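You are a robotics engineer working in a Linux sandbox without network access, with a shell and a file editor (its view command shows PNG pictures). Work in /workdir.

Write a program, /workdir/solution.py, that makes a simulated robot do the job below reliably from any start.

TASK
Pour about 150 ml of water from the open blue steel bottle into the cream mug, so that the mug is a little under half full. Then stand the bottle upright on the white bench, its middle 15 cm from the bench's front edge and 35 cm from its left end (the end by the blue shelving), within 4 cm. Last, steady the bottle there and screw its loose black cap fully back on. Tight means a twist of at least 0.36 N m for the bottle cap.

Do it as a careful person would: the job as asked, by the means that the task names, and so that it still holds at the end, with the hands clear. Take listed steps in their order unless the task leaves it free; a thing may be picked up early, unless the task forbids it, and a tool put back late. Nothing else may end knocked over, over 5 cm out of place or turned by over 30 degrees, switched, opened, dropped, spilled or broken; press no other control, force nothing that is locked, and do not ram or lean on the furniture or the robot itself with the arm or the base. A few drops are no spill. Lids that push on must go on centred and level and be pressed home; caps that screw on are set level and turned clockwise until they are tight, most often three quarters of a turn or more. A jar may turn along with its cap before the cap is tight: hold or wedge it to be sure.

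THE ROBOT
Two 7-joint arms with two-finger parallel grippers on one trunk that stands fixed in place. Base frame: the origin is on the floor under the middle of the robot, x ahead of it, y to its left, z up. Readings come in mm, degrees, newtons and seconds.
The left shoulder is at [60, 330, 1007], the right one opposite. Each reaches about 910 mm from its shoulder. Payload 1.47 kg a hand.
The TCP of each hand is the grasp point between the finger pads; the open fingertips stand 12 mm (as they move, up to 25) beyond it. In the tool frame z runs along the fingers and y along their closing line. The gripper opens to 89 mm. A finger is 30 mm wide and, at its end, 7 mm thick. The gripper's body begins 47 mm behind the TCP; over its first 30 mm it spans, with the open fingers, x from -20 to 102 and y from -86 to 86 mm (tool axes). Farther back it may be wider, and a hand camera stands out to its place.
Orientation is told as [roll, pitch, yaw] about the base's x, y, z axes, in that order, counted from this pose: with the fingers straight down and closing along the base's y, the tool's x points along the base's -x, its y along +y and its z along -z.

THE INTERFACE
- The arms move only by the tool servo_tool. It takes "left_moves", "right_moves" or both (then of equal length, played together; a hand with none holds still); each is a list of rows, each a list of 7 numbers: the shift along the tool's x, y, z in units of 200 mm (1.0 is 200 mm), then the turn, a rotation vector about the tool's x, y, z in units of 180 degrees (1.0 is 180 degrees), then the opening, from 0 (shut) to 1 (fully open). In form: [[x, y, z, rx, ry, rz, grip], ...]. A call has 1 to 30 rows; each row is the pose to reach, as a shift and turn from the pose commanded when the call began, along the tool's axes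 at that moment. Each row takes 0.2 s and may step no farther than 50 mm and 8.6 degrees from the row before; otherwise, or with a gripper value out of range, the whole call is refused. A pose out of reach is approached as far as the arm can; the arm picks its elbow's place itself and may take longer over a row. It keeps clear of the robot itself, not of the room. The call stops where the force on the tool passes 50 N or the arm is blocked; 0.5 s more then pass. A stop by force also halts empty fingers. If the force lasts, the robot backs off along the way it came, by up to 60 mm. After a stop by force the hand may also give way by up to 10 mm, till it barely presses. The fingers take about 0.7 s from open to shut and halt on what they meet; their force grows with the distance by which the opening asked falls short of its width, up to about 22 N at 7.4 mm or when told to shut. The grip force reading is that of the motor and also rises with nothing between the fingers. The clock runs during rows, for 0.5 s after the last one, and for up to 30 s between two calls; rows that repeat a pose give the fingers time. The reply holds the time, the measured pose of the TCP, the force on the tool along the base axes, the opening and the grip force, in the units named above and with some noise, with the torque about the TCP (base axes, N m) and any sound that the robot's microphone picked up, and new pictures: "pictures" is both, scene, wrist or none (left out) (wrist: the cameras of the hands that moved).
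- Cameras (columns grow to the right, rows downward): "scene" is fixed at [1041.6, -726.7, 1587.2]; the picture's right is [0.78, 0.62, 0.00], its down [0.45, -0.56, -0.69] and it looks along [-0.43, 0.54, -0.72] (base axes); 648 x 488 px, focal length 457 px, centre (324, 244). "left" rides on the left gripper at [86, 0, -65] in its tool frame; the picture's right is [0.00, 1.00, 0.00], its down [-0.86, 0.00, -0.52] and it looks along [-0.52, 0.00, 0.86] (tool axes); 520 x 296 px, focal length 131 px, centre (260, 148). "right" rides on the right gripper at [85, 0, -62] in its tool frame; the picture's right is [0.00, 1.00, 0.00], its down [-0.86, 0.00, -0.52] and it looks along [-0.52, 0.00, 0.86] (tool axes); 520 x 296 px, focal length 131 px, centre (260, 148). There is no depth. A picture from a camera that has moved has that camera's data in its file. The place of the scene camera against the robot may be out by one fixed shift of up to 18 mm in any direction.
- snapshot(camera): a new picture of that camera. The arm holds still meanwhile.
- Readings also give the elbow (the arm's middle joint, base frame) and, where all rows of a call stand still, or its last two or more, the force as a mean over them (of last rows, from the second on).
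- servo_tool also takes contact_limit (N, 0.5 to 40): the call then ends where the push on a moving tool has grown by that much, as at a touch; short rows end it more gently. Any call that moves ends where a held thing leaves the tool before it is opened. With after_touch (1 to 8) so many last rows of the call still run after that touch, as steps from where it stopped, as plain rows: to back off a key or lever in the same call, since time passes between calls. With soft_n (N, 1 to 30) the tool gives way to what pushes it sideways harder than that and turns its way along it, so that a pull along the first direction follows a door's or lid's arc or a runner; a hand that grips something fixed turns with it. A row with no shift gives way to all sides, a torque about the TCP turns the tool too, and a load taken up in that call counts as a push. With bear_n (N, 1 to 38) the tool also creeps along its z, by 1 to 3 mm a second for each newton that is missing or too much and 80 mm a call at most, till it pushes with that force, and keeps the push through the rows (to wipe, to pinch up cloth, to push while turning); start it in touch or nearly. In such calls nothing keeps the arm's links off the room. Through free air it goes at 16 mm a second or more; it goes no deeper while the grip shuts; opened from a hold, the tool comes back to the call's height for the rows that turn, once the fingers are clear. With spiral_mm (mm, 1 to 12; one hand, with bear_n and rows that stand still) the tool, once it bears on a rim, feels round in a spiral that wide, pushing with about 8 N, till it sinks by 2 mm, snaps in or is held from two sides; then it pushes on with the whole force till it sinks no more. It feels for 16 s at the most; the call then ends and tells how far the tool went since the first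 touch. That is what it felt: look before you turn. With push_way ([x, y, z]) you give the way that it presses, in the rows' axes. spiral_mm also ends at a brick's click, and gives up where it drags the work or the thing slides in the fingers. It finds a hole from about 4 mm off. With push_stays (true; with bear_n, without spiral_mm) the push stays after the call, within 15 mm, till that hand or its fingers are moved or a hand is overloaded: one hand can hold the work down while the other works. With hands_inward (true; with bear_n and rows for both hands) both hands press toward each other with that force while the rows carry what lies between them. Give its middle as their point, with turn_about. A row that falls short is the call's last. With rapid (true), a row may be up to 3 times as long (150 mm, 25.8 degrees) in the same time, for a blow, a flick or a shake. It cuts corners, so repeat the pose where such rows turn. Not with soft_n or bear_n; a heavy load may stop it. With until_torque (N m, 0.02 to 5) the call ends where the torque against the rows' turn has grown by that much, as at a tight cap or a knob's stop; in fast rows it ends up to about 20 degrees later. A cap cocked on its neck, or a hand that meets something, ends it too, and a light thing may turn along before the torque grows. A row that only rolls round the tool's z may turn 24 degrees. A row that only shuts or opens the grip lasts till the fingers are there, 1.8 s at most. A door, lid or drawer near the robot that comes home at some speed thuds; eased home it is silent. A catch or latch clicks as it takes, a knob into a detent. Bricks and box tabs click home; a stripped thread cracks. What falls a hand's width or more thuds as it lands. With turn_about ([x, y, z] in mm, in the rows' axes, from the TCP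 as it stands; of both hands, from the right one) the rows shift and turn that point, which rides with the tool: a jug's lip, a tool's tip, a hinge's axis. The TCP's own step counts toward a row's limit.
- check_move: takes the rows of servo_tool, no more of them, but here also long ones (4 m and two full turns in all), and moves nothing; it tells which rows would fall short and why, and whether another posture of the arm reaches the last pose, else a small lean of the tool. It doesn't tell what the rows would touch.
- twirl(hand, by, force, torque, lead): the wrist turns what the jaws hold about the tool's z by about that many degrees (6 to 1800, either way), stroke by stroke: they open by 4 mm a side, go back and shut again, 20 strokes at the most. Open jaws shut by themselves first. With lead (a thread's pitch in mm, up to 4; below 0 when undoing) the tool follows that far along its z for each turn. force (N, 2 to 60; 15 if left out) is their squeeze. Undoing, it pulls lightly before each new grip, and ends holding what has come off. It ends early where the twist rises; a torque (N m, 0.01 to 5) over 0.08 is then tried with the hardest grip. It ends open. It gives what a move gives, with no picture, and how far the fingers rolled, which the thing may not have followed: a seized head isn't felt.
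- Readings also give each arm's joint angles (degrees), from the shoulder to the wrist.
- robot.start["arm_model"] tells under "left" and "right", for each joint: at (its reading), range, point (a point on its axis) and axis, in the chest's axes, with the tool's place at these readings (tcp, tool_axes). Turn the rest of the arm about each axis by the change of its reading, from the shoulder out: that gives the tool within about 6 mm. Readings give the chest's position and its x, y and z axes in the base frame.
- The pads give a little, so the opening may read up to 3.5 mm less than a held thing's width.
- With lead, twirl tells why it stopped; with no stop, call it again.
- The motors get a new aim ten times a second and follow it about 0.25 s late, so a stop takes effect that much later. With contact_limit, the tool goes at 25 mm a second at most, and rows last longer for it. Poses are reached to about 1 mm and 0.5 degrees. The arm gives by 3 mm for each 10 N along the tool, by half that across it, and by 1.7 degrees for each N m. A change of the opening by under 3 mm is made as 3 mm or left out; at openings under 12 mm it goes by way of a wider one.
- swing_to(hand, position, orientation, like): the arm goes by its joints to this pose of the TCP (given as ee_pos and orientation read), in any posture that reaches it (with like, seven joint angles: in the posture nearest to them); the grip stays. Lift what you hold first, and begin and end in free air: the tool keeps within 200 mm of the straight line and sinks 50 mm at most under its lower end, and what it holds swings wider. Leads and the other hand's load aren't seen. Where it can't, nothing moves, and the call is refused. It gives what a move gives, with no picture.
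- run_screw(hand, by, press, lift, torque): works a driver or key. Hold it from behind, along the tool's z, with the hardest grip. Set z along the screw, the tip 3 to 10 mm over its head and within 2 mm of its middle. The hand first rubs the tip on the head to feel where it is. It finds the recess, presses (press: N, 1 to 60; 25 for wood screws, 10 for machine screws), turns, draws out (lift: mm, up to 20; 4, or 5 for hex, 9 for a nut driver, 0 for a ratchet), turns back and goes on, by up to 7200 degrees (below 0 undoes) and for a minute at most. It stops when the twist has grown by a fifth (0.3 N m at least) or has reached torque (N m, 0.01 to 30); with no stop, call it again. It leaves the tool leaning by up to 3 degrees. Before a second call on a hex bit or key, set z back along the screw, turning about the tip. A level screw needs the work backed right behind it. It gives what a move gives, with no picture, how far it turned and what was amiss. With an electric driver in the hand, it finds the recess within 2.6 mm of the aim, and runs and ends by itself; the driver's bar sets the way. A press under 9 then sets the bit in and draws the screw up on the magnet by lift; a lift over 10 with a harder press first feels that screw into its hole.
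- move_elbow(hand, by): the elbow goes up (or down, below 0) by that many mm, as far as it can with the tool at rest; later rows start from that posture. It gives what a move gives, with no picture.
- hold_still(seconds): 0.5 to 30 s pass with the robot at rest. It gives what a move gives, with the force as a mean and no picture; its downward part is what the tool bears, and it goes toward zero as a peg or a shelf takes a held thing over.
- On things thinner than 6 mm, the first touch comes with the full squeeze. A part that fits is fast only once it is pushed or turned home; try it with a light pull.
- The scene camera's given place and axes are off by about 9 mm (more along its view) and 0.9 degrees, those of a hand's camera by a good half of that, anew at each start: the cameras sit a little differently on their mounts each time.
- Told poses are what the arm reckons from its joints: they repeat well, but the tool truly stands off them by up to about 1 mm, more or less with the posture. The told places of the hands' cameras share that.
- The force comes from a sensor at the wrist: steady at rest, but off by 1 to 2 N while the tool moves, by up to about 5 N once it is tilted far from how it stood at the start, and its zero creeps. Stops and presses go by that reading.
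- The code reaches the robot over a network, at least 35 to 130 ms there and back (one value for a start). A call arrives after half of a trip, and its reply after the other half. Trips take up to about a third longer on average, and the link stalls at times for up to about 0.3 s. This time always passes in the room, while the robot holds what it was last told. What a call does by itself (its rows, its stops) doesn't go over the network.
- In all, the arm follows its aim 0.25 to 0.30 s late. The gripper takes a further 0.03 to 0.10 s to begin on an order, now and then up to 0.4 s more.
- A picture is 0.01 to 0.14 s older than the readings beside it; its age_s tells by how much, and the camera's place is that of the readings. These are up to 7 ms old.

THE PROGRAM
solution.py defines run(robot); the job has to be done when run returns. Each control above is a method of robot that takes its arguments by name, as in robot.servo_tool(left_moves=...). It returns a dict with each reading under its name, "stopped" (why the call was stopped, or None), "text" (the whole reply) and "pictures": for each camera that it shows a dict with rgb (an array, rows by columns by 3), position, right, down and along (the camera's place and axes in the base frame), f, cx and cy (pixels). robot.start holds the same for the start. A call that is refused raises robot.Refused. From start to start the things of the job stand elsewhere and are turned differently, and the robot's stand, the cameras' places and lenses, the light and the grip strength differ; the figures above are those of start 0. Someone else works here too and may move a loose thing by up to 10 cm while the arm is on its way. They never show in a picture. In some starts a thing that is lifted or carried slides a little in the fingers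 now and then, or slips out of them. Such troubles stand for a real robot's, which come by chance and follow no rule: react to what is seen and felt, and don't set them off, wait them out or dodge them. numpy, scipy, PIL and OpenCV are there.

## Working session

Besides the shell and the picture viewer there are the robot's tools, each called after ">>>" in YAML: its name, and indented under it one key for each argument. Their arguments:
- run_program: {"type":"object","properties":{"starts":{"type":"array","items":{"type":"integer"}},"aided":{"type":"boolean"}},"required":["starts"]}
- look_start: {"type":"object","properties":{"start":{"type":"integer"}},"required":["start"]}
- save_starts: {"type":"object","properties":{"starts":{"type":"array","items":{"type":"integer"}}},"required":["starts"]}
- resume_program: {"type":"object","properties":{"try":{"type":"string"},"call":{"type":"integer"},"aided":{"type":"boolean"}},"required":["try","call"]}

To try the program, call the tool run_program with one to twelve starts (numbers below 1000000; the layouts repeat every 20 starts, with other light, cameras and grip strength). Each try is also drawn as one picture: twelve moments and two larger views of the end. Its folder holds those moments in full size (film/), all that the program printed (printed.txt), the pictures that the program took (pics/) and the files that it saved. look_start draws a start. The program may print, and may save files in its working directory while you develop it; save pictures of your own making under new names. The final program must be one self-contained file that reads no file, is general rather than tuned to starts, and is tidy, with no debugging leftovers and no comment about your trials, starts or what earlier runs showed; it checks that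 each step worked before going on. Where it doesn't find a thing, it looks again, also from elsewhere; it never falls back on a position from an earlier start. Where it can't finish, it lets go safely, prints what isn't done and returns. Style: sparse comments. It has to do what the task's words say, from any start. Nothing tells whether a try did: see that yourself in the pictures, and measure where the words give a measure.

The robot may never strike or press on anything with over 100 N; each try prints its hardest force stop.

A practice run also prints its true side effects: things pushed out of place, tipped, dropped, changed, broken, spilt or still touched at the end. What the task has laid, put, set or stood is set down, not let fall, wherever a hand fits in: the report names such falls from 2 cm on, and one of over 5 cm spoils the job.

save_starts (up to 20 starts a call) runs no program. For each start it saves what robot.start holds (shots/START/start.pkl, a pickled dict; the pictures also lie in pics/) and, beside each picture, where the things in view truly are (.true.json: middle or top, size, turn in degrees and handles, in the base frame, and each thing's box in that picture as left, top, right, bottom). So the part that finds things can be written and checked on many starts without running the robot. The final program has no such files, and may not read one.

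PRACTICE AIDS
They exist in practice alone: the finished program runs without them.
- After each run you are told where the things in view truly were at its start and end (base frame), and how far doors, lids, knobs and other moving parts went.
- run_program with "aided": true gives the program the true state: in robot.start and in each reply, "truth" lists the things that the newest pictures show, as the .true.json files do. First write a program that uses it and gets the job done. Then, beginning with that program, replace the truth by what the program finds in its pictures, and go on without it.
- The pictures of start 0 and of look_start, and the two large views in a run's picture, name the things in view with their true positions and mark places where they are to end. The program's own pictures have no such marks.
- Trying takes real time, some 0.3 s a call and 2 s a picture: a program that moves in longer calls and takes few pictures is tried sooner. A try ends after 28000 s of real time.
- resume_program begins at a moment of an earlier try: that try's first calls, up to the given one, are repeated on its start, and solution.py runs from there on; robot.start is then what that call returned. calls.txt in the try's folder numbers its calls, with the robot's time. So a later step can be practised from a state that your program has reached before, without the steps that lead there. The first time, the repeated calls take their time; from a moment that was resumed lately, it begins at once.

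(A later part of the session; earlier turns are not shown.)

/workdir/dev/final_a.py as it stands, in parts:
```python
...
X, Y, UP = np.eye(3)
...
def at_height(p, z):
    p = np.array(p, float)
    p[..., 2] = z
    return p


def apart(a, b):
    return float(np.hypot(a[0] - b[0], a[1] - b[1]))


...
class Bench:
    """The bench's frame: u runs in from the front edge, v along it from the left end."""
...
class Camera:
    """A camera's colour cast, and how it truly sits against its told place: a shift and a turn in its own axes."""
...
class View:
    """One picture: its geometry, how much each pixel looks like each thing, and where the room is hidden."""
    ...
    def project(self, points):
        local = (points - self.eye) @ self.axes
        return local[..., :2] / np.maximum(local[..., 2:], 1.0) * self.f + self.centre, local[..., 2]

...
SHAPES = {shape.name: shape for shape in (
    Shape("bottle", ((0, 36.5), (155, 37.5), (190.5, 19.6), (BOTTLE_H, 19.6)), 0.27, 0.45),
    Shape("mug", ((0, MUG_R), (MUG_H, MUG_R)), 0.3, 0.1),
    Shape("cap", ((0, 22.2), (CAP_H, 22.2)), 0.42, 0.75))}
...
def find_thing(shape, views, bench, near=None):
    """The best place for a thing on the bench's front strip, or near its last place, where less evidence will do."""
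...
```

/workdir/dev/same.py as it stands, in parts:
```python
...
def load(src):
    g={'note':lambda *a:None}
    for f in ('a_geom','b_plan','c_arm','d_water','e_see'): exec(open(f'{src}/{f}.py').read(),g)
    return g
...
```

View /workdir/dev/fail1.png

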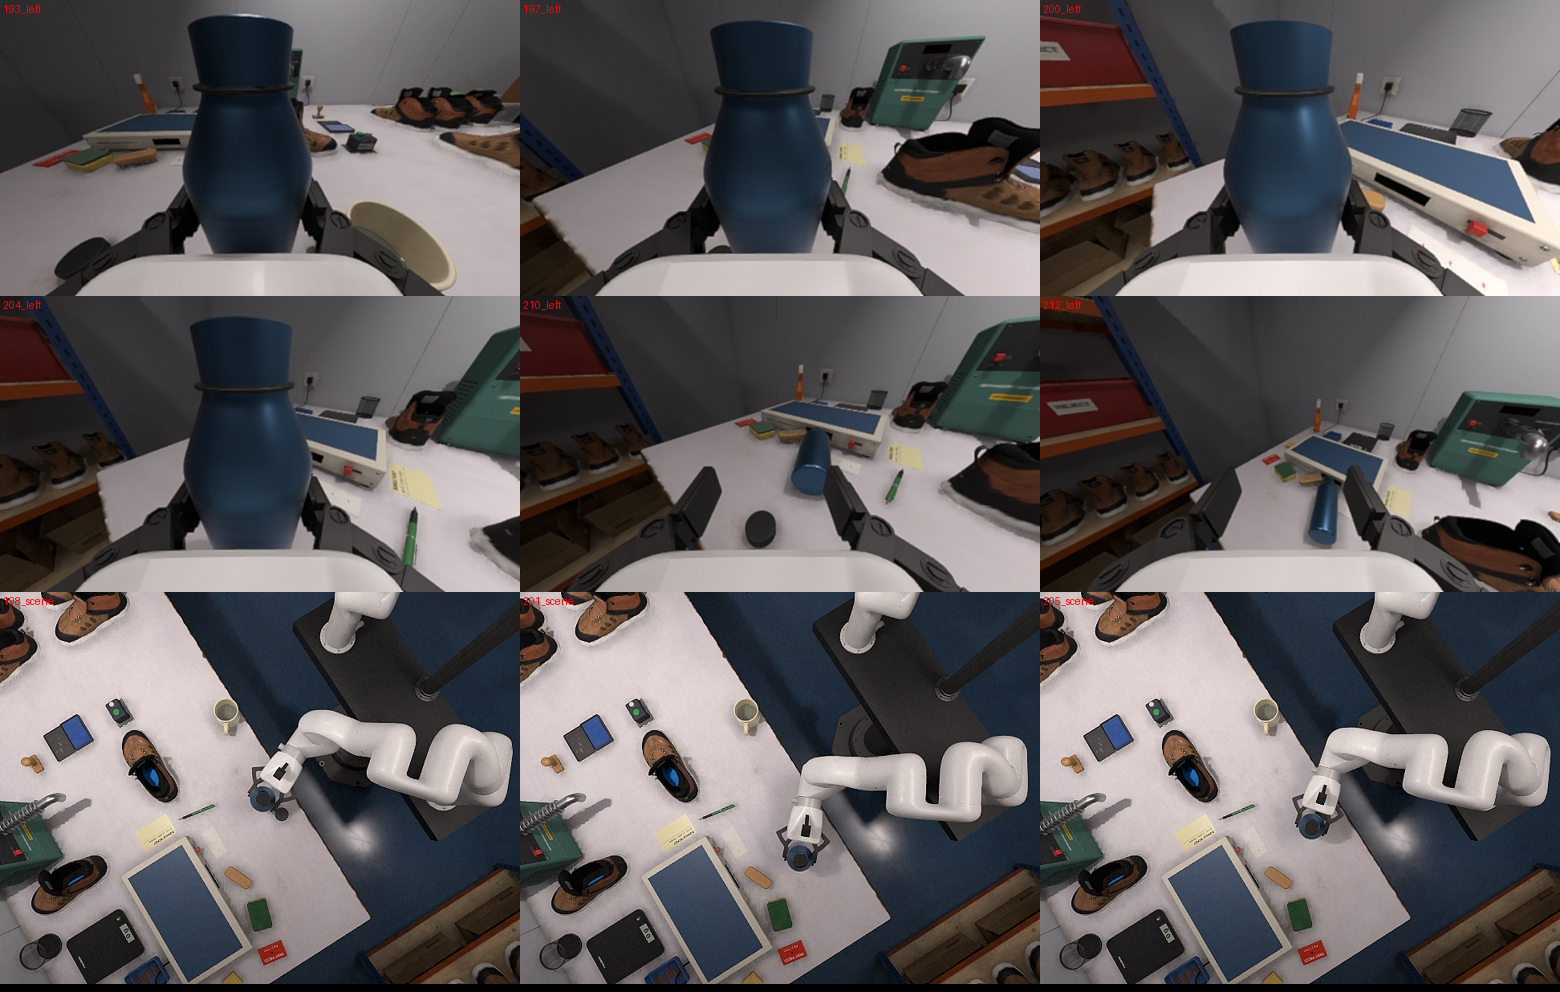

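```bash
cd /workdir/dev; cat > r1.py <<'E'
import sys,glob,json
sys.path.insert(0,'/workdir/dev')
def note(*a): pass
for f in ('a_geom','b_plan','c_arm','d_water','e_see'): exec(open(f'/workdir/src/{f}.py').read())
from PIL import Image,ImageDraw
np.set_printoptions(precision=0,suppress=True)
tiles=[]
for d,cap,corner in (('033_start327412',(570,100),(500,550)),('033_start549674',(570,100),(500,550))):
    cam=Camera(1.0); cap=np.array([*cap,760.]); bench=Bench(np.array([*corner,760.]),0.)
    for j in sorted(glob.glob(f'/workdir/runs/{d}/pics/*scene.json'))[1:12]:
        pic=json.load(open(j)); im=Image.open(j[:-4]+'png').convert('RGB'); pic['rgb']=np.array(im); v=View(pic,cam,np.zeros((0,4)))
        f=find_thing(SHAPES['cap'],[v],bench,cap)
        if not cam.calibrated: cam.mount[:3]-=at_height(f.foot-cap,0)@v.axes; cam.calibrated=True; continue
        print(d,j[-14:],f.foot,round(f.score,2),round(f.support,2),f.found)
        if f.found and apart(f.foot,cap)>20 and len(tiles)<3:
            (a,b),_=v.project(np.array([f.foot+9*UP,cap+9*UP])); D=ImageDraw.Draw(im)
            D.ellipse([*(a-16),*(a+16)],outline='red'); D.ellipse([*(b-16),*(b+16)],outline='lime'); tiles.append(im.crop((*(b-100),*(b+100))).resize((400,400)))
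S=Image.new('RGB',(400*len(tiles),400))
for i,t in enumerate(tiles): S.paste(t,(400*i,0))
S.save('fail2.png')
E
OMP_NUM_THREADS=1 python3 r1.py
```

```text
033_start327412 055_scene.json [570. 100. 760.] 0.7 0.97 True
033_start327412 088_scene.json [570. 100. 760.] 0.8 1.0 True
033_start327412 091_scene.json [570. 100. 760.] 0.8 1.0 True
033_start327412 198_scene.json [596.  20. 760.] 0.78 0.54 False
033_start327412 201_scene.json [656. 229. 760.] 0.75 0.77 True
033_start327412 205_scene.json [619. 115. 760.] 0.74 0.55 False
033_start549674 053_scene.json [570. 100. 760.] 0.73 0.99 True
033_start549674 086_scene.json [570. 100. 760.] 0.54 0.54 True
033_start549674 090_scene.json [575.  79. 760.] 0.51 0.71 False
033_start549674 197_scene.json [570. 100. 760.] 0.46 0.63 True
033_start549674 210_scene.json [570. 100. 760.] 0.79 1.0 True
033_start549674 220_scene.json [570. 100. 760.] 0.79 1.0 True
033_start549674 250_scene.json [570. 100. 760.] 0.66 0.85 True
033_start549674 265_scene.json [570. 100. 760.] 0.79 1.0 True
033_start549674 285_scene.json [649. 183. 760.] 0.29 0.29 False
```

View /workdir/dev/fail2.png

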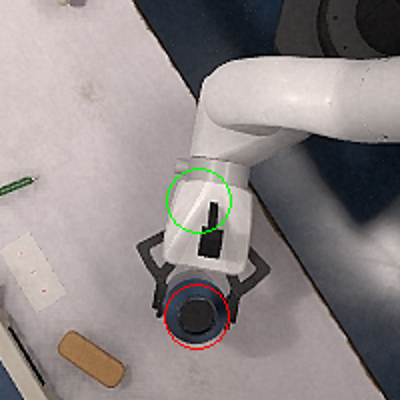

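```bash
cd /workdir/src; ls -la; wc -l *.py; cat mk.sh; cat e_see.py
```

```text
total 128
drwxr-xr-x 2 agent agent  4096 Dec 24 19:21 .
drwxr-xr-x 9 agent agent  4096 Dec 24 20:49 ..
-rw-r--r-- 1 agent agent  8279 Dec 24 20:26 a_geom.py
-rw-r--r-- 1 agent agent  7320 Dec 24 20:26 b_plan.py
-rw-r--r-- 1 agent agent  5570 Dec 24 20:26 c_arm.py
-rw-r--r-- 1 agent agent  4060 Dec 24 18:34 d_water.py
-rw-r--r-- 1 agent agent 26199 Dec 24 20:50 e_see.py
-rw-r--r-- 1 agent agent 32192 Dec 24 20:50 f_job.py
-rwxr-xr-x 1 agent agent   410 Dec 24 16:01 mk.sh
-rwxr-xr-x 1 agent agent   388 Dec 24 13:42 mkx.sh
-rw-r--r-- 1 agent agent  1968 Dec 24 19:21 x_drop.py
-rw-r--r-- 1 agent agent   665 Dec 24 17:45 x_flip.py
-rw-r--r-- 1 agent agent  1327 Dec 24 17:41 x_sw.py
-rw-r--r-- 1 agent agent  3546 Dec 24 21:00 y_faults.py
-rw-r--r-- 1 agent agent  2388 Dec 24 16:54 z_dev.py
  222 a_geom.py
  147 b_plan.py
  133 c_arm.py
   82 d_water.py
  500 e_see.py
  696 f_job.py
   57 x_drop.py
   21 x_flip.py
   20 x_sw.py
   97 y_faults.py
   57 z_dev.py
 2032 total
#!/bin/bash
# mk.sh dev | faults | final
cd /workdir/src
if [ "$1" = final ]; then cat a_geom.py b_plan.py c_arm.py d_water.py e_see.py f_job.py | grep -v '^\s*note(' > ../solution.py
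elif [ "$1" = faults ]; then cat a_geom.py b_plan.py c_arm.py d_water.py e_see.py f_job.py z_dev.py y_faults.py > ../solution.py
else cat a_geom.py b_plan.py c_arm.py d_water.py e_see.py f_job.py z_dev.py > ../solution.py; fi


# ---------------------------------------------------------------- pictures

def ramp(x, zero, one):
    return np.clip((x - zero) / (one - zero), 0, 1)


class Camera:
    """A camera's colour cast, and how it truly sits against its told place: a shift and a turn in its own axes."""
    DOUBT = np.array([4.0, 4.0, 9.0, 0.5, 0.5, 0.5])

    def __init__(self, free_rows):
        self.mount, self.free_rows, self.calibrated, self.casts = np.zeros(6), free_rows, False, []

    def balance(self, rgb):
        """The picture with the bench, its commonest bright colour, as 1 in all channels."""
        pixels = rgb[::3, ::3].reshape(-1, 3)
        clean = pixels[pixels.max(axis=1) < 250] + 1
        pale = np.log(clean[clean.min(axis=1) >= 0.6 * np.percentile(clean.min(axis=1), 95)])
        pale -= pale.mean(axis=1, keepdims=True)
        tint = np.median(pale, axis=0)
        for width in (0.06, 0.04, 0.03):
            tint = np.average(pale, axis=0, weights=1 / (1 + np.sum((pale - tint) ** 2, axis=1) / width ** 2) ** 3)
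        self.casts.append(np.exp(tint))
        cast = np.median(self.casts, axis=0)
        rgb = np.minimum(rgb / cast, 255 / cast.max())
        return (rgb / np.percentile(rgb.min(axis=2), 92)).astype(np.float32)

    def calibrate(self, views):
        """From pictures of an open hand's camera, taken at several places."""
        self.calibrated = self.match_features(views) > 80
        for view in views:
            view.aim()
        self.match_fingers([view.uncovered() for view in views])
        for view in views:
            view.aim()

    def match_features(self, views):
        """Find the mount at which the rays to the same feature meet; returns for how many they do."""
        pairs = []
        for (a, rays_a, keys_a), (b, rays_b, keys_b) in itertools.combinations([(v, *v.features()) for v in views], 2):
            if min(len(keys_a), len(keys_b)) < 10 or np.linalg.norm(a.eye - b.eye) < 30:
                continue
            cost = 1 - keys_a @ keys_b.T
            best, two = cost.argmin(axis=1), np.partition(cost, 1, axis=1)
            good = (cost.argmin(axis=0)[best] == np.arange(len(best))) & (two[:, 0] < 0.7 * two[:, 1])
            pairs.append((a, rays_a[good], b, rays_b[best[good]]))

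        def misses(mount):
            out = [np.zeros(0)]
            for a, rays_a, b, rays_b in pairs:
                (eye_a, A), (eye_b, B) = a.pose(mount), b.pose(mount)
                base = unit(eye_b - eye_a)
                line_a, line_b = np.cross(base, rays_b @ B.T) @ A, np.cross(rays_a @ A.T, base) @ B
                size = np.sqrt(np.sum(line_a[:, :2] ** 2 + line_b[:, :2] ** 2, axis=1))
                out.append(np.sum(rays_a * line_a, axis=1) / size * a.f)
            return np.concatenate(out)

        near = np.abs(misses(self.mount)) < 8
        for scale in (5, 1.2):
            self.mount = least_squares(lambda m: np.r_[misses(m)[near] / 0.35, m / self.DOUBT], self.mount,
                                       loss="cauchy", f_scale=scale).x
        return int(np.sum(np.abs(misses(self.mount)) < 1))

    def match_fingers(self, views):
        """Shift the mount so that the open fingers' edges show where they are."""
        x, y, z = 15.7, FULL_GAP / 2 - 0.1, 10.0
        lines = np.array([((1.4 - x, y, -27), (1.4 - x, y, z - 5), -Y), ((-10, y, z), (12, y, z), -Y),
                          ((x, y + 2.5, z), (x, y + 5.5, z), UP), ((x, y + 7, z - 3), (x, y + 7, -5), Y)])
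        starts, ends, outward = np.concatenate([lines, lines * (1, -1, 1)]).repeat(10, axis=0).swapaxes(0, 1)
        points = starts + (ends - starts) * np.tile(np.linspace(0, 1, 10), 8)[:, None]
        p, R = views[0].tool
        normals = unit(np.cross(ends - starts, points - (views[0].eye - p) @ R))
        normals *= np.sign(np.sum(normals * outward, axis=1))[:, None]

        def model(shift, view):
            (place, axes), lengths = view.tool, np.linalg.norm(ends - starts, axis=1) / 5
            return (points + shift) @ axes.T + place, normals @ axes.T, lengths, normals

        fit = Fit("finger", views, model, (3, 3, 3), (6, 3, 2))
        note("fingers", fit.x, round(100 * fit.support), self.mount)
        if fit.support > 0.25:
            self.mount[:3] -= R @ fit.x @ views[0].told[1]


class View:
    """One picture: its geometry, how much each pixel looks like each thing, and where the room is hidden."""

    def __init__(self, picture, camera, robot_balls, tool=None):
        self.camera, self.robot_balls, self.tool, self.f = camera, robot_balls, tool, picture["f"]
        self.centre = np.array([picture["cx"], picture["cy"]]) - 0.5
        self.told = (np.array(picture["position"], float),
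                     np.column_stack([picture["right"], picture["down"], picture["along"]]))
        self.raw = np.asarray(picture["rgb"], np.uint8)
        self.rgb = camera.balance(cv2.GaussianBlur(self.raw.astype(np.float32), (0, 0), 0.7))
        red, green, blue = np.moveaxis(np.log(self.rgb + 0.04), 2, 0)
        light, warm = self.light, self.warm = (red + green + blue) / 3, red - blue
        fresh, grey = green - (red + blue) / 2, ramp(np.abs(warm), 0.16, 0.08)
        self.likeness = {
            "bench": grey * ramp(light, -0.85, -0.55),
            "cap": grey * ramp(light, -0.55, -0.85),
            "finger": ramp(light, -0.7, -1.1),
            "bottle": np.maximum(ramp(warm, -0.12, -0.3), ramp(light, -2.2, -2.6) * ramp(warm, 0.0, -0.15)),
            "mug": ramp(warm, 0.05, 0.14) * ramp(warm, 0.5, 0.38) * ramp(light, -1.5, -1.1) * ramp(fresh, 0.0, 0.03),
        }
        self.contrast = {"bench": light, "cap": -light, "finger": -light, "bottle": -0.6 * red - warm, "mug": 3 * warm}
        self.aim()

    def shade(self, name):
        """A linear mix of the colours that drops at the thing's edge."""
        mixes = {"bench": (1, 1, 1), "bottle": (-1, 0, 0.3), "mug": (0.5, 0.5, -1)}
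        return self.rgb @ np.float32(mixes.get(name, (-1, -1, -1)))

    def pose(self, mount):
        eye, axes = self.told
        return eye + axes @ mount[:3], axes @ rotvec(np.radians(mount[3:]))

    def aim(self):
        """Take over the camera's mount, and work out the depth at which each pixel meets the robot."""
        self.eye, self.axes = self.pose(self.camera.mount)
        self.cover = self.uncovered().behind(self.robot_balls).cover
        self.cover[int(self.camera.free_rows * len(self.cover)):] = 0

    def uncovered(self):
        view = copy.copy(self)
        view.cover = np.full(self.raw.shape[:2], 1e4, np.float32)
        return view

    def behind(self, balls):
        """This view without what the balls hide."""
        view = copy.copy(self)
        rays = self.rays(np.mgrid[:self.raw.shape[1], :self.raw.shape[0]].T).astype(np.float32)
        lengths = np.linalg.norm(rays, axis=2)
        view.cover = self.cover.copy()
        for centre, radius in zip((balls[:, :3] - self.eye) @ self.axes, balls[:, 3]):
            if centre[2] > -radius and centre @ centre > (radius + 8) ** 2:
                along = rays @ centre.astype(np.float32) / lengths
                hit = along > math.sqrt(centre @ centre - radius ** 2)
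                view.cover[hit] = np.minimum(view.cover[hit], (along[hit] - radius) / lengths[hit])
        return view

    def rays(self, pixels):
        flat = (pixels - self.centre) / self.f
        return np.concatenate([flat, np.ones_like(flat[..., :1])], axis=-1)

    def project(self, points):
        local = (points - self.eye) @ self.axes
        return local[..., :2] / np.maximum(local[..., 2:], 1.0) * self.f + self.centre, local[..., 2]

    @staticmethod
    def sample(layer, pixels):
        flat = np.clip(pixels, -9, 9999).astype(np.float32).reshape(-1, pixels.shape[-2], 2)
        parts = [cv2.remap(layer, flat[i:i + 30000], None, cv2.INTER_LINEAR) for i in range(0, len(flat), 30000)]
        return np.concatenate(parts).reshape(pixels.shape[:-1])

    def shows(self, pixels, depth):
        inside = np.all((pixels > 1) & (pixels < np.array(self.raw.shape[1::-1]) - 2), axis=-1)
        return inside & (depth > 10) & (self.sample(self.cover, pixels) > depth)

    def features(self):
        """Rays and descriptors of features, found in the picture as it would look from straight above."""
        size, mm = 640, 1.8
        ahead = self.eye + self.axes[:, 2] * (self.eye[2] - BENCH_Z) / max(-self.axes[2, 2], 0.7)
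        corner = at_height(ahead, BENCH_Z) - (size * mm / 2, size * mm / 2, 0)

        def on_bench(at):
            return corner + mm * (at[..., :1] * Y + at[..., 1:] * X)

        pixels, depth = self.project(on_bench(np.mgrid[:size, :size].T))
        grey = cv2.remap(cv2.cvtColor(self.raw, cv2.COLOR_RGB2GRAY), pixels.astype(np.float32), None, cv2.INTER_CUBIC)
        mask = cv2.erode(self.shows(pixels, depth).astype(np.uint8), np.ones((13, 13)))
        sift = cv2.SIFT_create(1500, contrastThreshold=0.02, enable_precise_upscale=True)
        points, keys = sift.detectAndCompute(grey, mask)
        if keys is None:
            return np.zeros((0, 3)), np.zeros((0, 128))
        rays = self.rays(self.project(on_bench(np.array([point.pt for point in points])))[0])
        return rays, np.sqrt(keys / keys.sum(axis=1, keepdims=True))


# ---------------------------------------------------------------- finding things

class Shape:
    """A round thing, by the heights and radii of its profile."""

    def __init__(self, name, profile, least_score, least_support):
        self.name, self.least_score, self.least_support = name, least_score, least_support
        self.z, self.r = np.array(profile, float).T
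        self.slope = np.diff(self.r) / np.diff(self.z)
        self.convex = np.r_[True, np.diff(self.slope) < 0, True]

    def balls(self, foot, frame=np.eye(3)):
        z = np.arange(min(self.r[0] / 2, self.z[-1] / 2), self.z[-1], 22.0)
        return np.c_[foot + z[:, None] * frame[:, 2], np.interp(z, self.z, self.r) + 3]

    def outline(self, eye, count):
        """Points of the outline seen from eye, in the thing's frame; their outward normals; the mm each stands for."""
        away, height = np.hypot(eye[..., :1], eye[..., 1:2]) + 1e-6, eye[..., 2:]
        seen = np.arccos(np.clip((self.r[:-1] + self.slope * (height - self.z[:-1])) / away, -1, 1))
        seen = np.concatenate([np.pi * (height < 0), seen, np.pi * (height > self.z[-1])], axis=-1)
        angle, z, r = np.repeat(seen, 2, axis=-1)[..., 1:-1], np.repeat(self.z, 2), np.repeat(self.r, 2)
        length = np.hypot(np.diff(z), np.diff(r)) + np.abs(np.diff(angle)) * r[1:]
        length[..., ::2] *= self.convex
        length[..., 1::2] *= np.sin(seen[..., 1:-1]) > 1e-3
        shares = (np.arange(count) + 0.5) / count

        def spread(corners):
            values = corners[..., :-1, None] + np.diff(corners)[..., None] * shares
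            return np.tile(values.reshape(values.shape[:-2] + (-1,)), 2)

        angle, z, r = spread(angle), spread(z), spread(r)
        around = np.arctan2(eye[..., 1:2], eye[..., :1]) + angle * np.repeat((1, -1), len(z) // 2)
        radial = np.stack([np.cos(around), np.sin(around), np.zeros_like(around)], axis=-1)
        rise = -(away * np.cos(angle) - r) * np.where(height > z, 1, -1)
        normals = unit(np.abs(height - z)[..., None] * radial + (rise[..., None] + 1e-9) * UP)
        return r[:, None] * radial + z[:, None] * UP, normals, np.tile(np.repeat(length, count, axis=-1), 2) / count

    def match(self, views, feet, frame=np.eye(3), margin=7.0):
        """For each place, how well the pictures show the thing's colour just inside its outline and not outside."""
        total, weight = np.zeros((2, len(feet)))
        for view in views:
            points, normals, length = self.outline((view.eye - feet) @ frame, 3)
            points, normals = points @ frame.T + feet[:, None], normals @ frame.T
            inner, depth = view.project(points - margin * normals)
            outer, _ = view.project(points + margin * normals)
            share = length / (length.sum(axis=1, keepdims=True) + 1)
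            share *= view.shows(inner, depth) & view.shows(outer, depth)
            share *= ramp(np.linalg.norm(outer - inner, axis=-1), 0.5, 3.0)
            layer = view.likeness[self.name]
            total += np.sum(share * (view.sample(layer, inner) - view.sample(layer, outer)), axis=1)
            weight += share.sum(axis=1)
        return total / (weight + 0.25)


def edges(view, name, points, normals, reach):
    """Search the picture along each normal for the thing's edge: its offset in mm, its clarity and the mm per pixel."""
    pixels, depth = view.project(points)
    step = view.project(points + normals)[0] - pixels
    mm = 1 / (np.linalg.norm(step, axis=1) + 1e-6)
    span = float(np.clip(np.median(reach / mm), 2.5, 25))
    offsets = np.arange(-math.ceil(span) - 2.5, math.ceil(span) + 2.6, 0.5)
    line = pixels[:, None] + offsets[:, None] * (step * mm[:, None])[:, None]
    shade, like = view.sample(view.shade(name), line), view.sample(view.likeness[name], line)
    drop = (shade[:, :-2] - shade[:, 2:])[:, 4:-4].clip(0)
    contrast = view.sample(view.contrast[name], line)
    score = (contrast[:, 3:-7] - contrast[:, 7:-3]).clip(0) * like[:, :-10] * (1 - 0.6 * like[:, 10:])
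    offsets = offsets[5:-5]
    best = np.argmax(score * np.exp(-0.5 * (offsets / span) ** 2), axis=1)
    found = offsets[best]
    for _ in range(3):
        window = np.exp(-0.5 * (offsets - found[:, None]) ** 2) * (drop ** 2 + 1e-9)
        found = window @ offsets / window.sum(axis=1)
    visible = view.shows(line[:, 3], depth) & view.shows(line[:, -4], depth) & view.shows(pixels, depth)
    clarity = ramp(score[np.arange(len(best)), best], 0.08, 0.3)
    return found * mm, clarity, mm, visible


class Fit:
    """Moves a model till its edges lie on those in the pictures.

    model(x, view) gives points, normals, lengths and each point's motion along its normal with x.
    """

    def __init__(self, name, views, model, doubt, reaches):
        self.x, doubt = np.zeros(len(doubt)), np.array(doubt, float)
        for reach in reaches:
            rows = []
            for view in views:
                points, normals, length, slopes = model(self.x, view)
                offset, clarity, mm, visible = edges(view, name, points, normals, reach)
                rows.append(np.c_[offset, clarity, mm, length, slopes][visible])
                whole = length.sum()
            rows = np.vstack(rows)
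            (offset, clarity, mm, length), slopes = rows[:, :4].T, rows[:, 4:]
            step = np.zeros_like(self.x)
            for blur in np.linspace(reach / 2, 0, 6):
                miss = (offset - slopes @ step) / (0.6 * mm + 0.3 + blur)
                weight = clarity * np.minimum(length / mm / 6, 1) / (1 + miss ** 2) ** 2 / (0.5 * mm + 0.3) ** 2
                information = slopes.T * weight @ slopes + np.diag(doubt ** -2)
                step = np.linalg.solve(information, slopes.T * weight @ offset - self.x / doubt ** 2)
            self.x = self.x + step
        self.doubt = np.sqrt(np.diag(np.linalg.inv(information)))
        self.seen = length.sum() / whole
        self.support = float(length @ (clarity * (np.abs(miss) < 2)) / (length.sum() + 1e-6))


def fit_thing(shape, views, foot, frame, doubt, reaches, pivot=0.0):
    """The thing's foot and frame; doubt holds how far it may be shifted along, and turned about, the frame's axes."""
    def pose(x):
        axes = frame @ rotvec(np.radians([*x[3:], 0]))
        return foot + frame @ x[:3] + pivot * (frame - axes)[:, 2], axes

    def model(x, view):
        origin, axes = pose(x)
        points, normals, length = shape.outline((view.eye - origin) @ axes, 14)
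        slopes = np.c_[normals, np.radians(np.cross(points - pivot * UP, normals)[:, :2])]
        keep = length > 0.02
        return points[keep] @ axes.T + origin, normals[keep] @ axes.T, length[keep], slopes[keep]

    fit = Fit(shape.name, views, model, doubt, reaches)
    fit.foot, fit.frame = pose(fit.x)
    return fit


SHAPES = {shape.name: shape for shape in (
    Shape("bottle", ((0, 36.5), (155, 37.5), (190.5, 19.6), (BOTTLE_H, 19.6)), 0.27, 0.45),
    Shape("mug", ((0, MUG_R), (MUG_H, MUG_R)), 0.3, 0.1),
    Shape("cap", ((0, 22.2), (CAP_H, 22.2)), 0.42, 0.75))}


def find_bench(views):
    """The bench's front left corner and heading, from where its white top ends."""
    cell, cells = 10.0, 300
    plane = at_height(np.insert((np.mgrid[:cells, :cells].T - cells / 2) * cell, 2, 0, axis=2), BENCH_Z)
    total, weight = np.zeros((2, cells, cells), np.float32)
    for view in views:
        pixels, depth = view.project(plane)
        share = view.shows(pixels, depth) * (400 / np.linalg.norm(plane - view.eye, axis=2)) ** 3
        total += share * (view.sample(view.likeness["bench"], pixels) - 0.5)
        weight += share
    white = total / (weight + 0.05)

    def whiteness(bench, u, v):
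        return View.sample(white, bench.point(u[:, None], v[None])[..., :2] / cell + cells / 2)

    def rise(profile):
        steps = np.convolve(profile, np.repeat((1.0, -1.0), 6), "valid")
        return steps.max(), steps.argmax() + 5.5

    out, along = np.arange(100.0, 1000.0, cell), np.arange(-1200.0, 1200.0, cell)
    fronts = [(*rise(whiteness(Bench(np.zeros(3), yaw), out, along).sum(axis=1)), yaw) for yaw in range(-90, 91)]
    _, front, yaw = max(fronts)
    front, square = out[0] + cell * front, Bench(np.zeros(3), float(yaw))
    _, end = rise(whiteness(square, front + np.arange(20.0, 300.0, cell), along).sum(axis=0))
    corner = square.point(front, along[0] + cell * end)

    def placed(x):
        return Bench(corner + x[0] * square.u + x[1] * square.v, yaw + x[2])

    def model(x, _):
        bench = placed(x)
        u, v = np.r_[np.zeros(90), np.arange(20.0, 470.0, 10.0)], np.r_[np.arange(20.0, 920.0, 10.0), np.zeros(45)]
        normals = -np.where((u == 0)[:, None], bench.u, bench.v)
        turned = np.radians(np.cross(bench.point(u, v) - bench.corner, normals)[:, 2])
        return bench.point(u, v), normals, np.full(len(u), 10.0), np.c_[normals @ square.u, normals @ square.v, turned]

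    fit = Fit("bench", views, model, (30, 30, 3), (25, 12, 8))
    return placed(fit.x), fit


def find_thing(shape, views, bench, near=None):
    """The best place for a thing on the bench's front strip, or near its last place, where less evidence will do."""
    def expected(feet):
        return 0.0 if near is None else ramp(np.linalg.norm(feet - near, axis=-1), 20, 10)

    if near is None:
        feet = bench.point(*np.meshgrid(np.arange(10.0, 390.0, 10.0), np.arange(10.0, 1250.0, 10.0))).reshape(-1, 3)
    else:
        feet = near + np.insert(np.mgrid[-140:141:7, -140:141:7].T.reshape(-1, 2), 2, 0, axis=1)
        feet = feet[(np.min(bench.coords(feet), axis=0) > 0) | (expected(feet) > 0)]
    scores = shape.match(views, feet) + 0.15 * expected(feet)
    fit = fit_thing(shape, views, feet[scores.argmax()], np.eye(3), (15, 15, 0.5, 0.05, 0.05), (12, 6, 4))
    fit.score = float(shape.match(views, fit.foot[None], margin=5.0)[0])
    evidence, lenience = min(fit.score / shape.least_score, fit.support / shape.least_support), expected(fit.foot)
    fit.found = evidence > 1 - 0.5 * lenience and fit.seen > 0.5 - 0.4 * lenience
    return fit


def held_bottle(view):
    """The bottle's foot in the tool frame and its lean in degrees, from the dark ring on its neck and its outline."""
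    p, R = view.tool
    frame, heights = R @ Hold.FRAME, np.arange(70.0, 200.0, 0.5)

    def warmth(radius, z):
        points = radius * heading(np.linspace(-45, 45, 9)) + (z - heights)[:, None, None] * UP
        return view.sample(view.warm, view.project(points @ frame.T + p)[0]).mean(axis=1)

    scores = warmth(23, 194) - np.maximum(warmth(19.6, 200.5), warmth(23.5, 185.5))
    height = heights[scores.argmax()]
    foot = p - height * frame[:, 2]
    fit = fit_thing(SHAPES["bottle"], [view], foot, frame, (3, 0.7, 2, 0.7, 1.5), (4, 3, 2, 1.5), height)
    grip = (fit.foot + height * fit.frame[:, 2] - p) @ R
    fit.found = scores.max() > 0.15 and fit.support > 0.3
    fit.grip_foot, fit.lean = grip * (1, 0, 1) - height * X, np.hypot(*fit.x[3:])
    return fit


def held_cap(view, foot, doubt):
    """The cap's lower middle in the tool frame, near where it was thought to be."""
    p, R = view.tool
    fit = fit_thing(SHAPES["cap"], [view], p + R @ foot, R @ np.diag([1, -1, -1]), (*doubt, 0.3, 1), (6, 3, 2))
    note("   held cap", (fit.foot - p) @ R, round(100 * fit.support))
    return (fit.foot - p) @ R if fit.support > 0.5 else foot


def upside_down(view, foot):
    """Whether the cap's dark inner wall shows where its top should."""
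    around = heading(bearing(foot - view.eye) + np.linspace(-40, 40, 9))
    wall, floor, side = (np.median(view.sample(view.light, view.project(foot + radius * around + z * UP)[0]))
                         for radius, z in ((20, 8), (13, 3), (-22, 9)))
    note("   inside", wall, floor, side)
    return wall < -2.3 and wall < max(floor, side) - 0.9


def find_neck(view, foot):
    """The middle of the bottle's mouth, in a picture from close above."""
    fit = fit_thing(SHAPES["bottle"], [view], foot, np.eye(3), (5, 5, 0.3, 0.4, 0.4), (6, 4, 3, 2, 1.5), 92)
    note("   neck", fit.x, round(100 * fit.support), round(100 * fit.seen))
    if fit.support < 0.3:
        raise Setback("the bottle's neck is not in sight")
    return fit.foot + BOTTLE_H * fit.frame[:, 2]


def water_in_mug(view, foot):
    """The volume under the line where the mug's far wall turns from cream to grey, or None if no line shows."""
    z = np.arange(5.0, MUG_H + 15, 0.25)
    wall = foot + MUG_INNER_R * heading(bearing(foot - view.eye) + np.linspace(-35, 35, 29)) + z[:, None, None] * UP
    pixels, depth = view.project(wall)
    shown = minimum_filter1d(view.shows(pixels, depth), 25, axis=0)

    def step(layer, low, high):
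        rise = gaussian_filter1d(view.sample(layer, pixels), 5, axis=0, order=1) * shown
        rise[(z < low) | (z > high)] = 0
        return z[rise.argmax(axis=0)], rise.max(axis=0)

    (line, line_rise), (rim, rim_rise) = step(view.warm, 14, MUG_H - 12), step(view.light, MUG_H - 8, MUG_H + 8)
    eye = view.eye[2] - BENCH_Z
    levels = (eye - (eye - line) * (eye - MUG_H) / (eye - rim))[np.minimum(line_rise, rim_rise) > 0.003]
    note("   water", len(levels), np.percentile(levels, (0, 25, 50, 75, 100)) if len(levels) else None, np.median(line_rise) * 100, np.median(rim_rise) * 100)
    if len(levels) < 6 or np.ptp(np.percentile(levels, (25, 75))) > 2:
        return None
    return (np.median(levels) - MUG_FLOOR) * np.pi * MUG_INNER_R ** 2 / 1000


class Sight:
    """Where the bench is and where the things stand on it, kept up from the cameras."""

    def __init__(self, link, arms):
        self.link, self.arms = link, dict(zip(HANDS, arms))
        self.cameras = {"left": Camera(0.84), "right": Camera(0.84), "scene": Camera(1.0)}
        self.bench, self.places = None, {}

    def look(self, camera):
        picture = self.link.call("snapshot", camera=camera)["pictures"][camera]
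        balls, arm = np.vstack([arm.balls() for arm in self.arms.values()]), self.arms.get(camera)
        return View(picture, self.cameras[camera], balls, arm and (arm.p, arm.R))

    def find(self, name, views, near=None):
        for other, place in self.places.items():
            if other != name:
                views = [view.behind(SHAPES[other].balls(place)) for view in views]
        fit = find_thing(SHAPES[name], views, self.bench, near)
        note("   find", name, len(views), fit.foot, round(100 * fit.score), round(100 * fit.support), round(100 * fit.seen), fit.found)
        return fit

    def take_in(self, views, names):
        """Find the bench and the things afresh; returns the names of what is missing."""
        for hand in HANDS:
            camera = self.cameras[hand]
            own = [view for view in views if view.camera is camera]
            if not camera.calibrated and len(own) > 2:
                camera.calibrate(own)
        if not all(self.cameras[hand].calibrated for hand in HANDS):
            return ["bench"]
        bench, fit = find_bench(views)
        note("bench", bench.corner, bench.yaw, round(100 * fit.support), fit.doubt)
        if fit.support < 0.6 or fit.doubt[:2].max() > 4:
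            return ["bench"]
        self.bench, self.places = bench, {}
        for name in names:
            fit = self.find(name, views)
            if fit.found:
                self.places[name] = at_height(fit.foot, BENCH_Z)
        return [name for name in names if name not in self.places]

    def follow(self, name, view, within):
        """Bring a thing's place up to date; it must be in sight and not have moved far."""
        fit = self.find(name, [view], self.places[name])
        if not fit.found:
            raise Setback(f"the {name} is not in sight")
        shift, self.places[name] = apart(fit.foot, self.places[name]), at_height(fit.foot, BENCH_Z)
        if shift > within:
            self.cameras["scene"].calibrated = False
            raise Moved(f"the {name} has moved")

    def watch(self):
        """Check on the mug and the cap with the fixed camera, whose first sight of them calibrates it."""
        view = self.look("scene")
        fits = {name: self.find(name, [view], self.places[name]) for name in ("mug", "cap") if name in self.places}
        shifts = {name: at_height(fit.foot - self.places[name], 0) for name, fit in fits.items()
                  if fit.found and fit.score > 0.5 and fit.seen > 0.6}
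        if not view.camera.calibrated:
            if shifts and np.ptp(list(shifts.values()), axis=0).max() < 25:
                view.camera.mount[:3] -= np.mean(list(shifts.values()), axis=0) @ view.axes
                view.camera.calibrated = True
            return
        for name, shift in shifts.items():
            if np.linalg.norm(shift) > 20:
                self.places[name] = self.places[name] + shift
                raise Moved(f"the {name} has moved")
```

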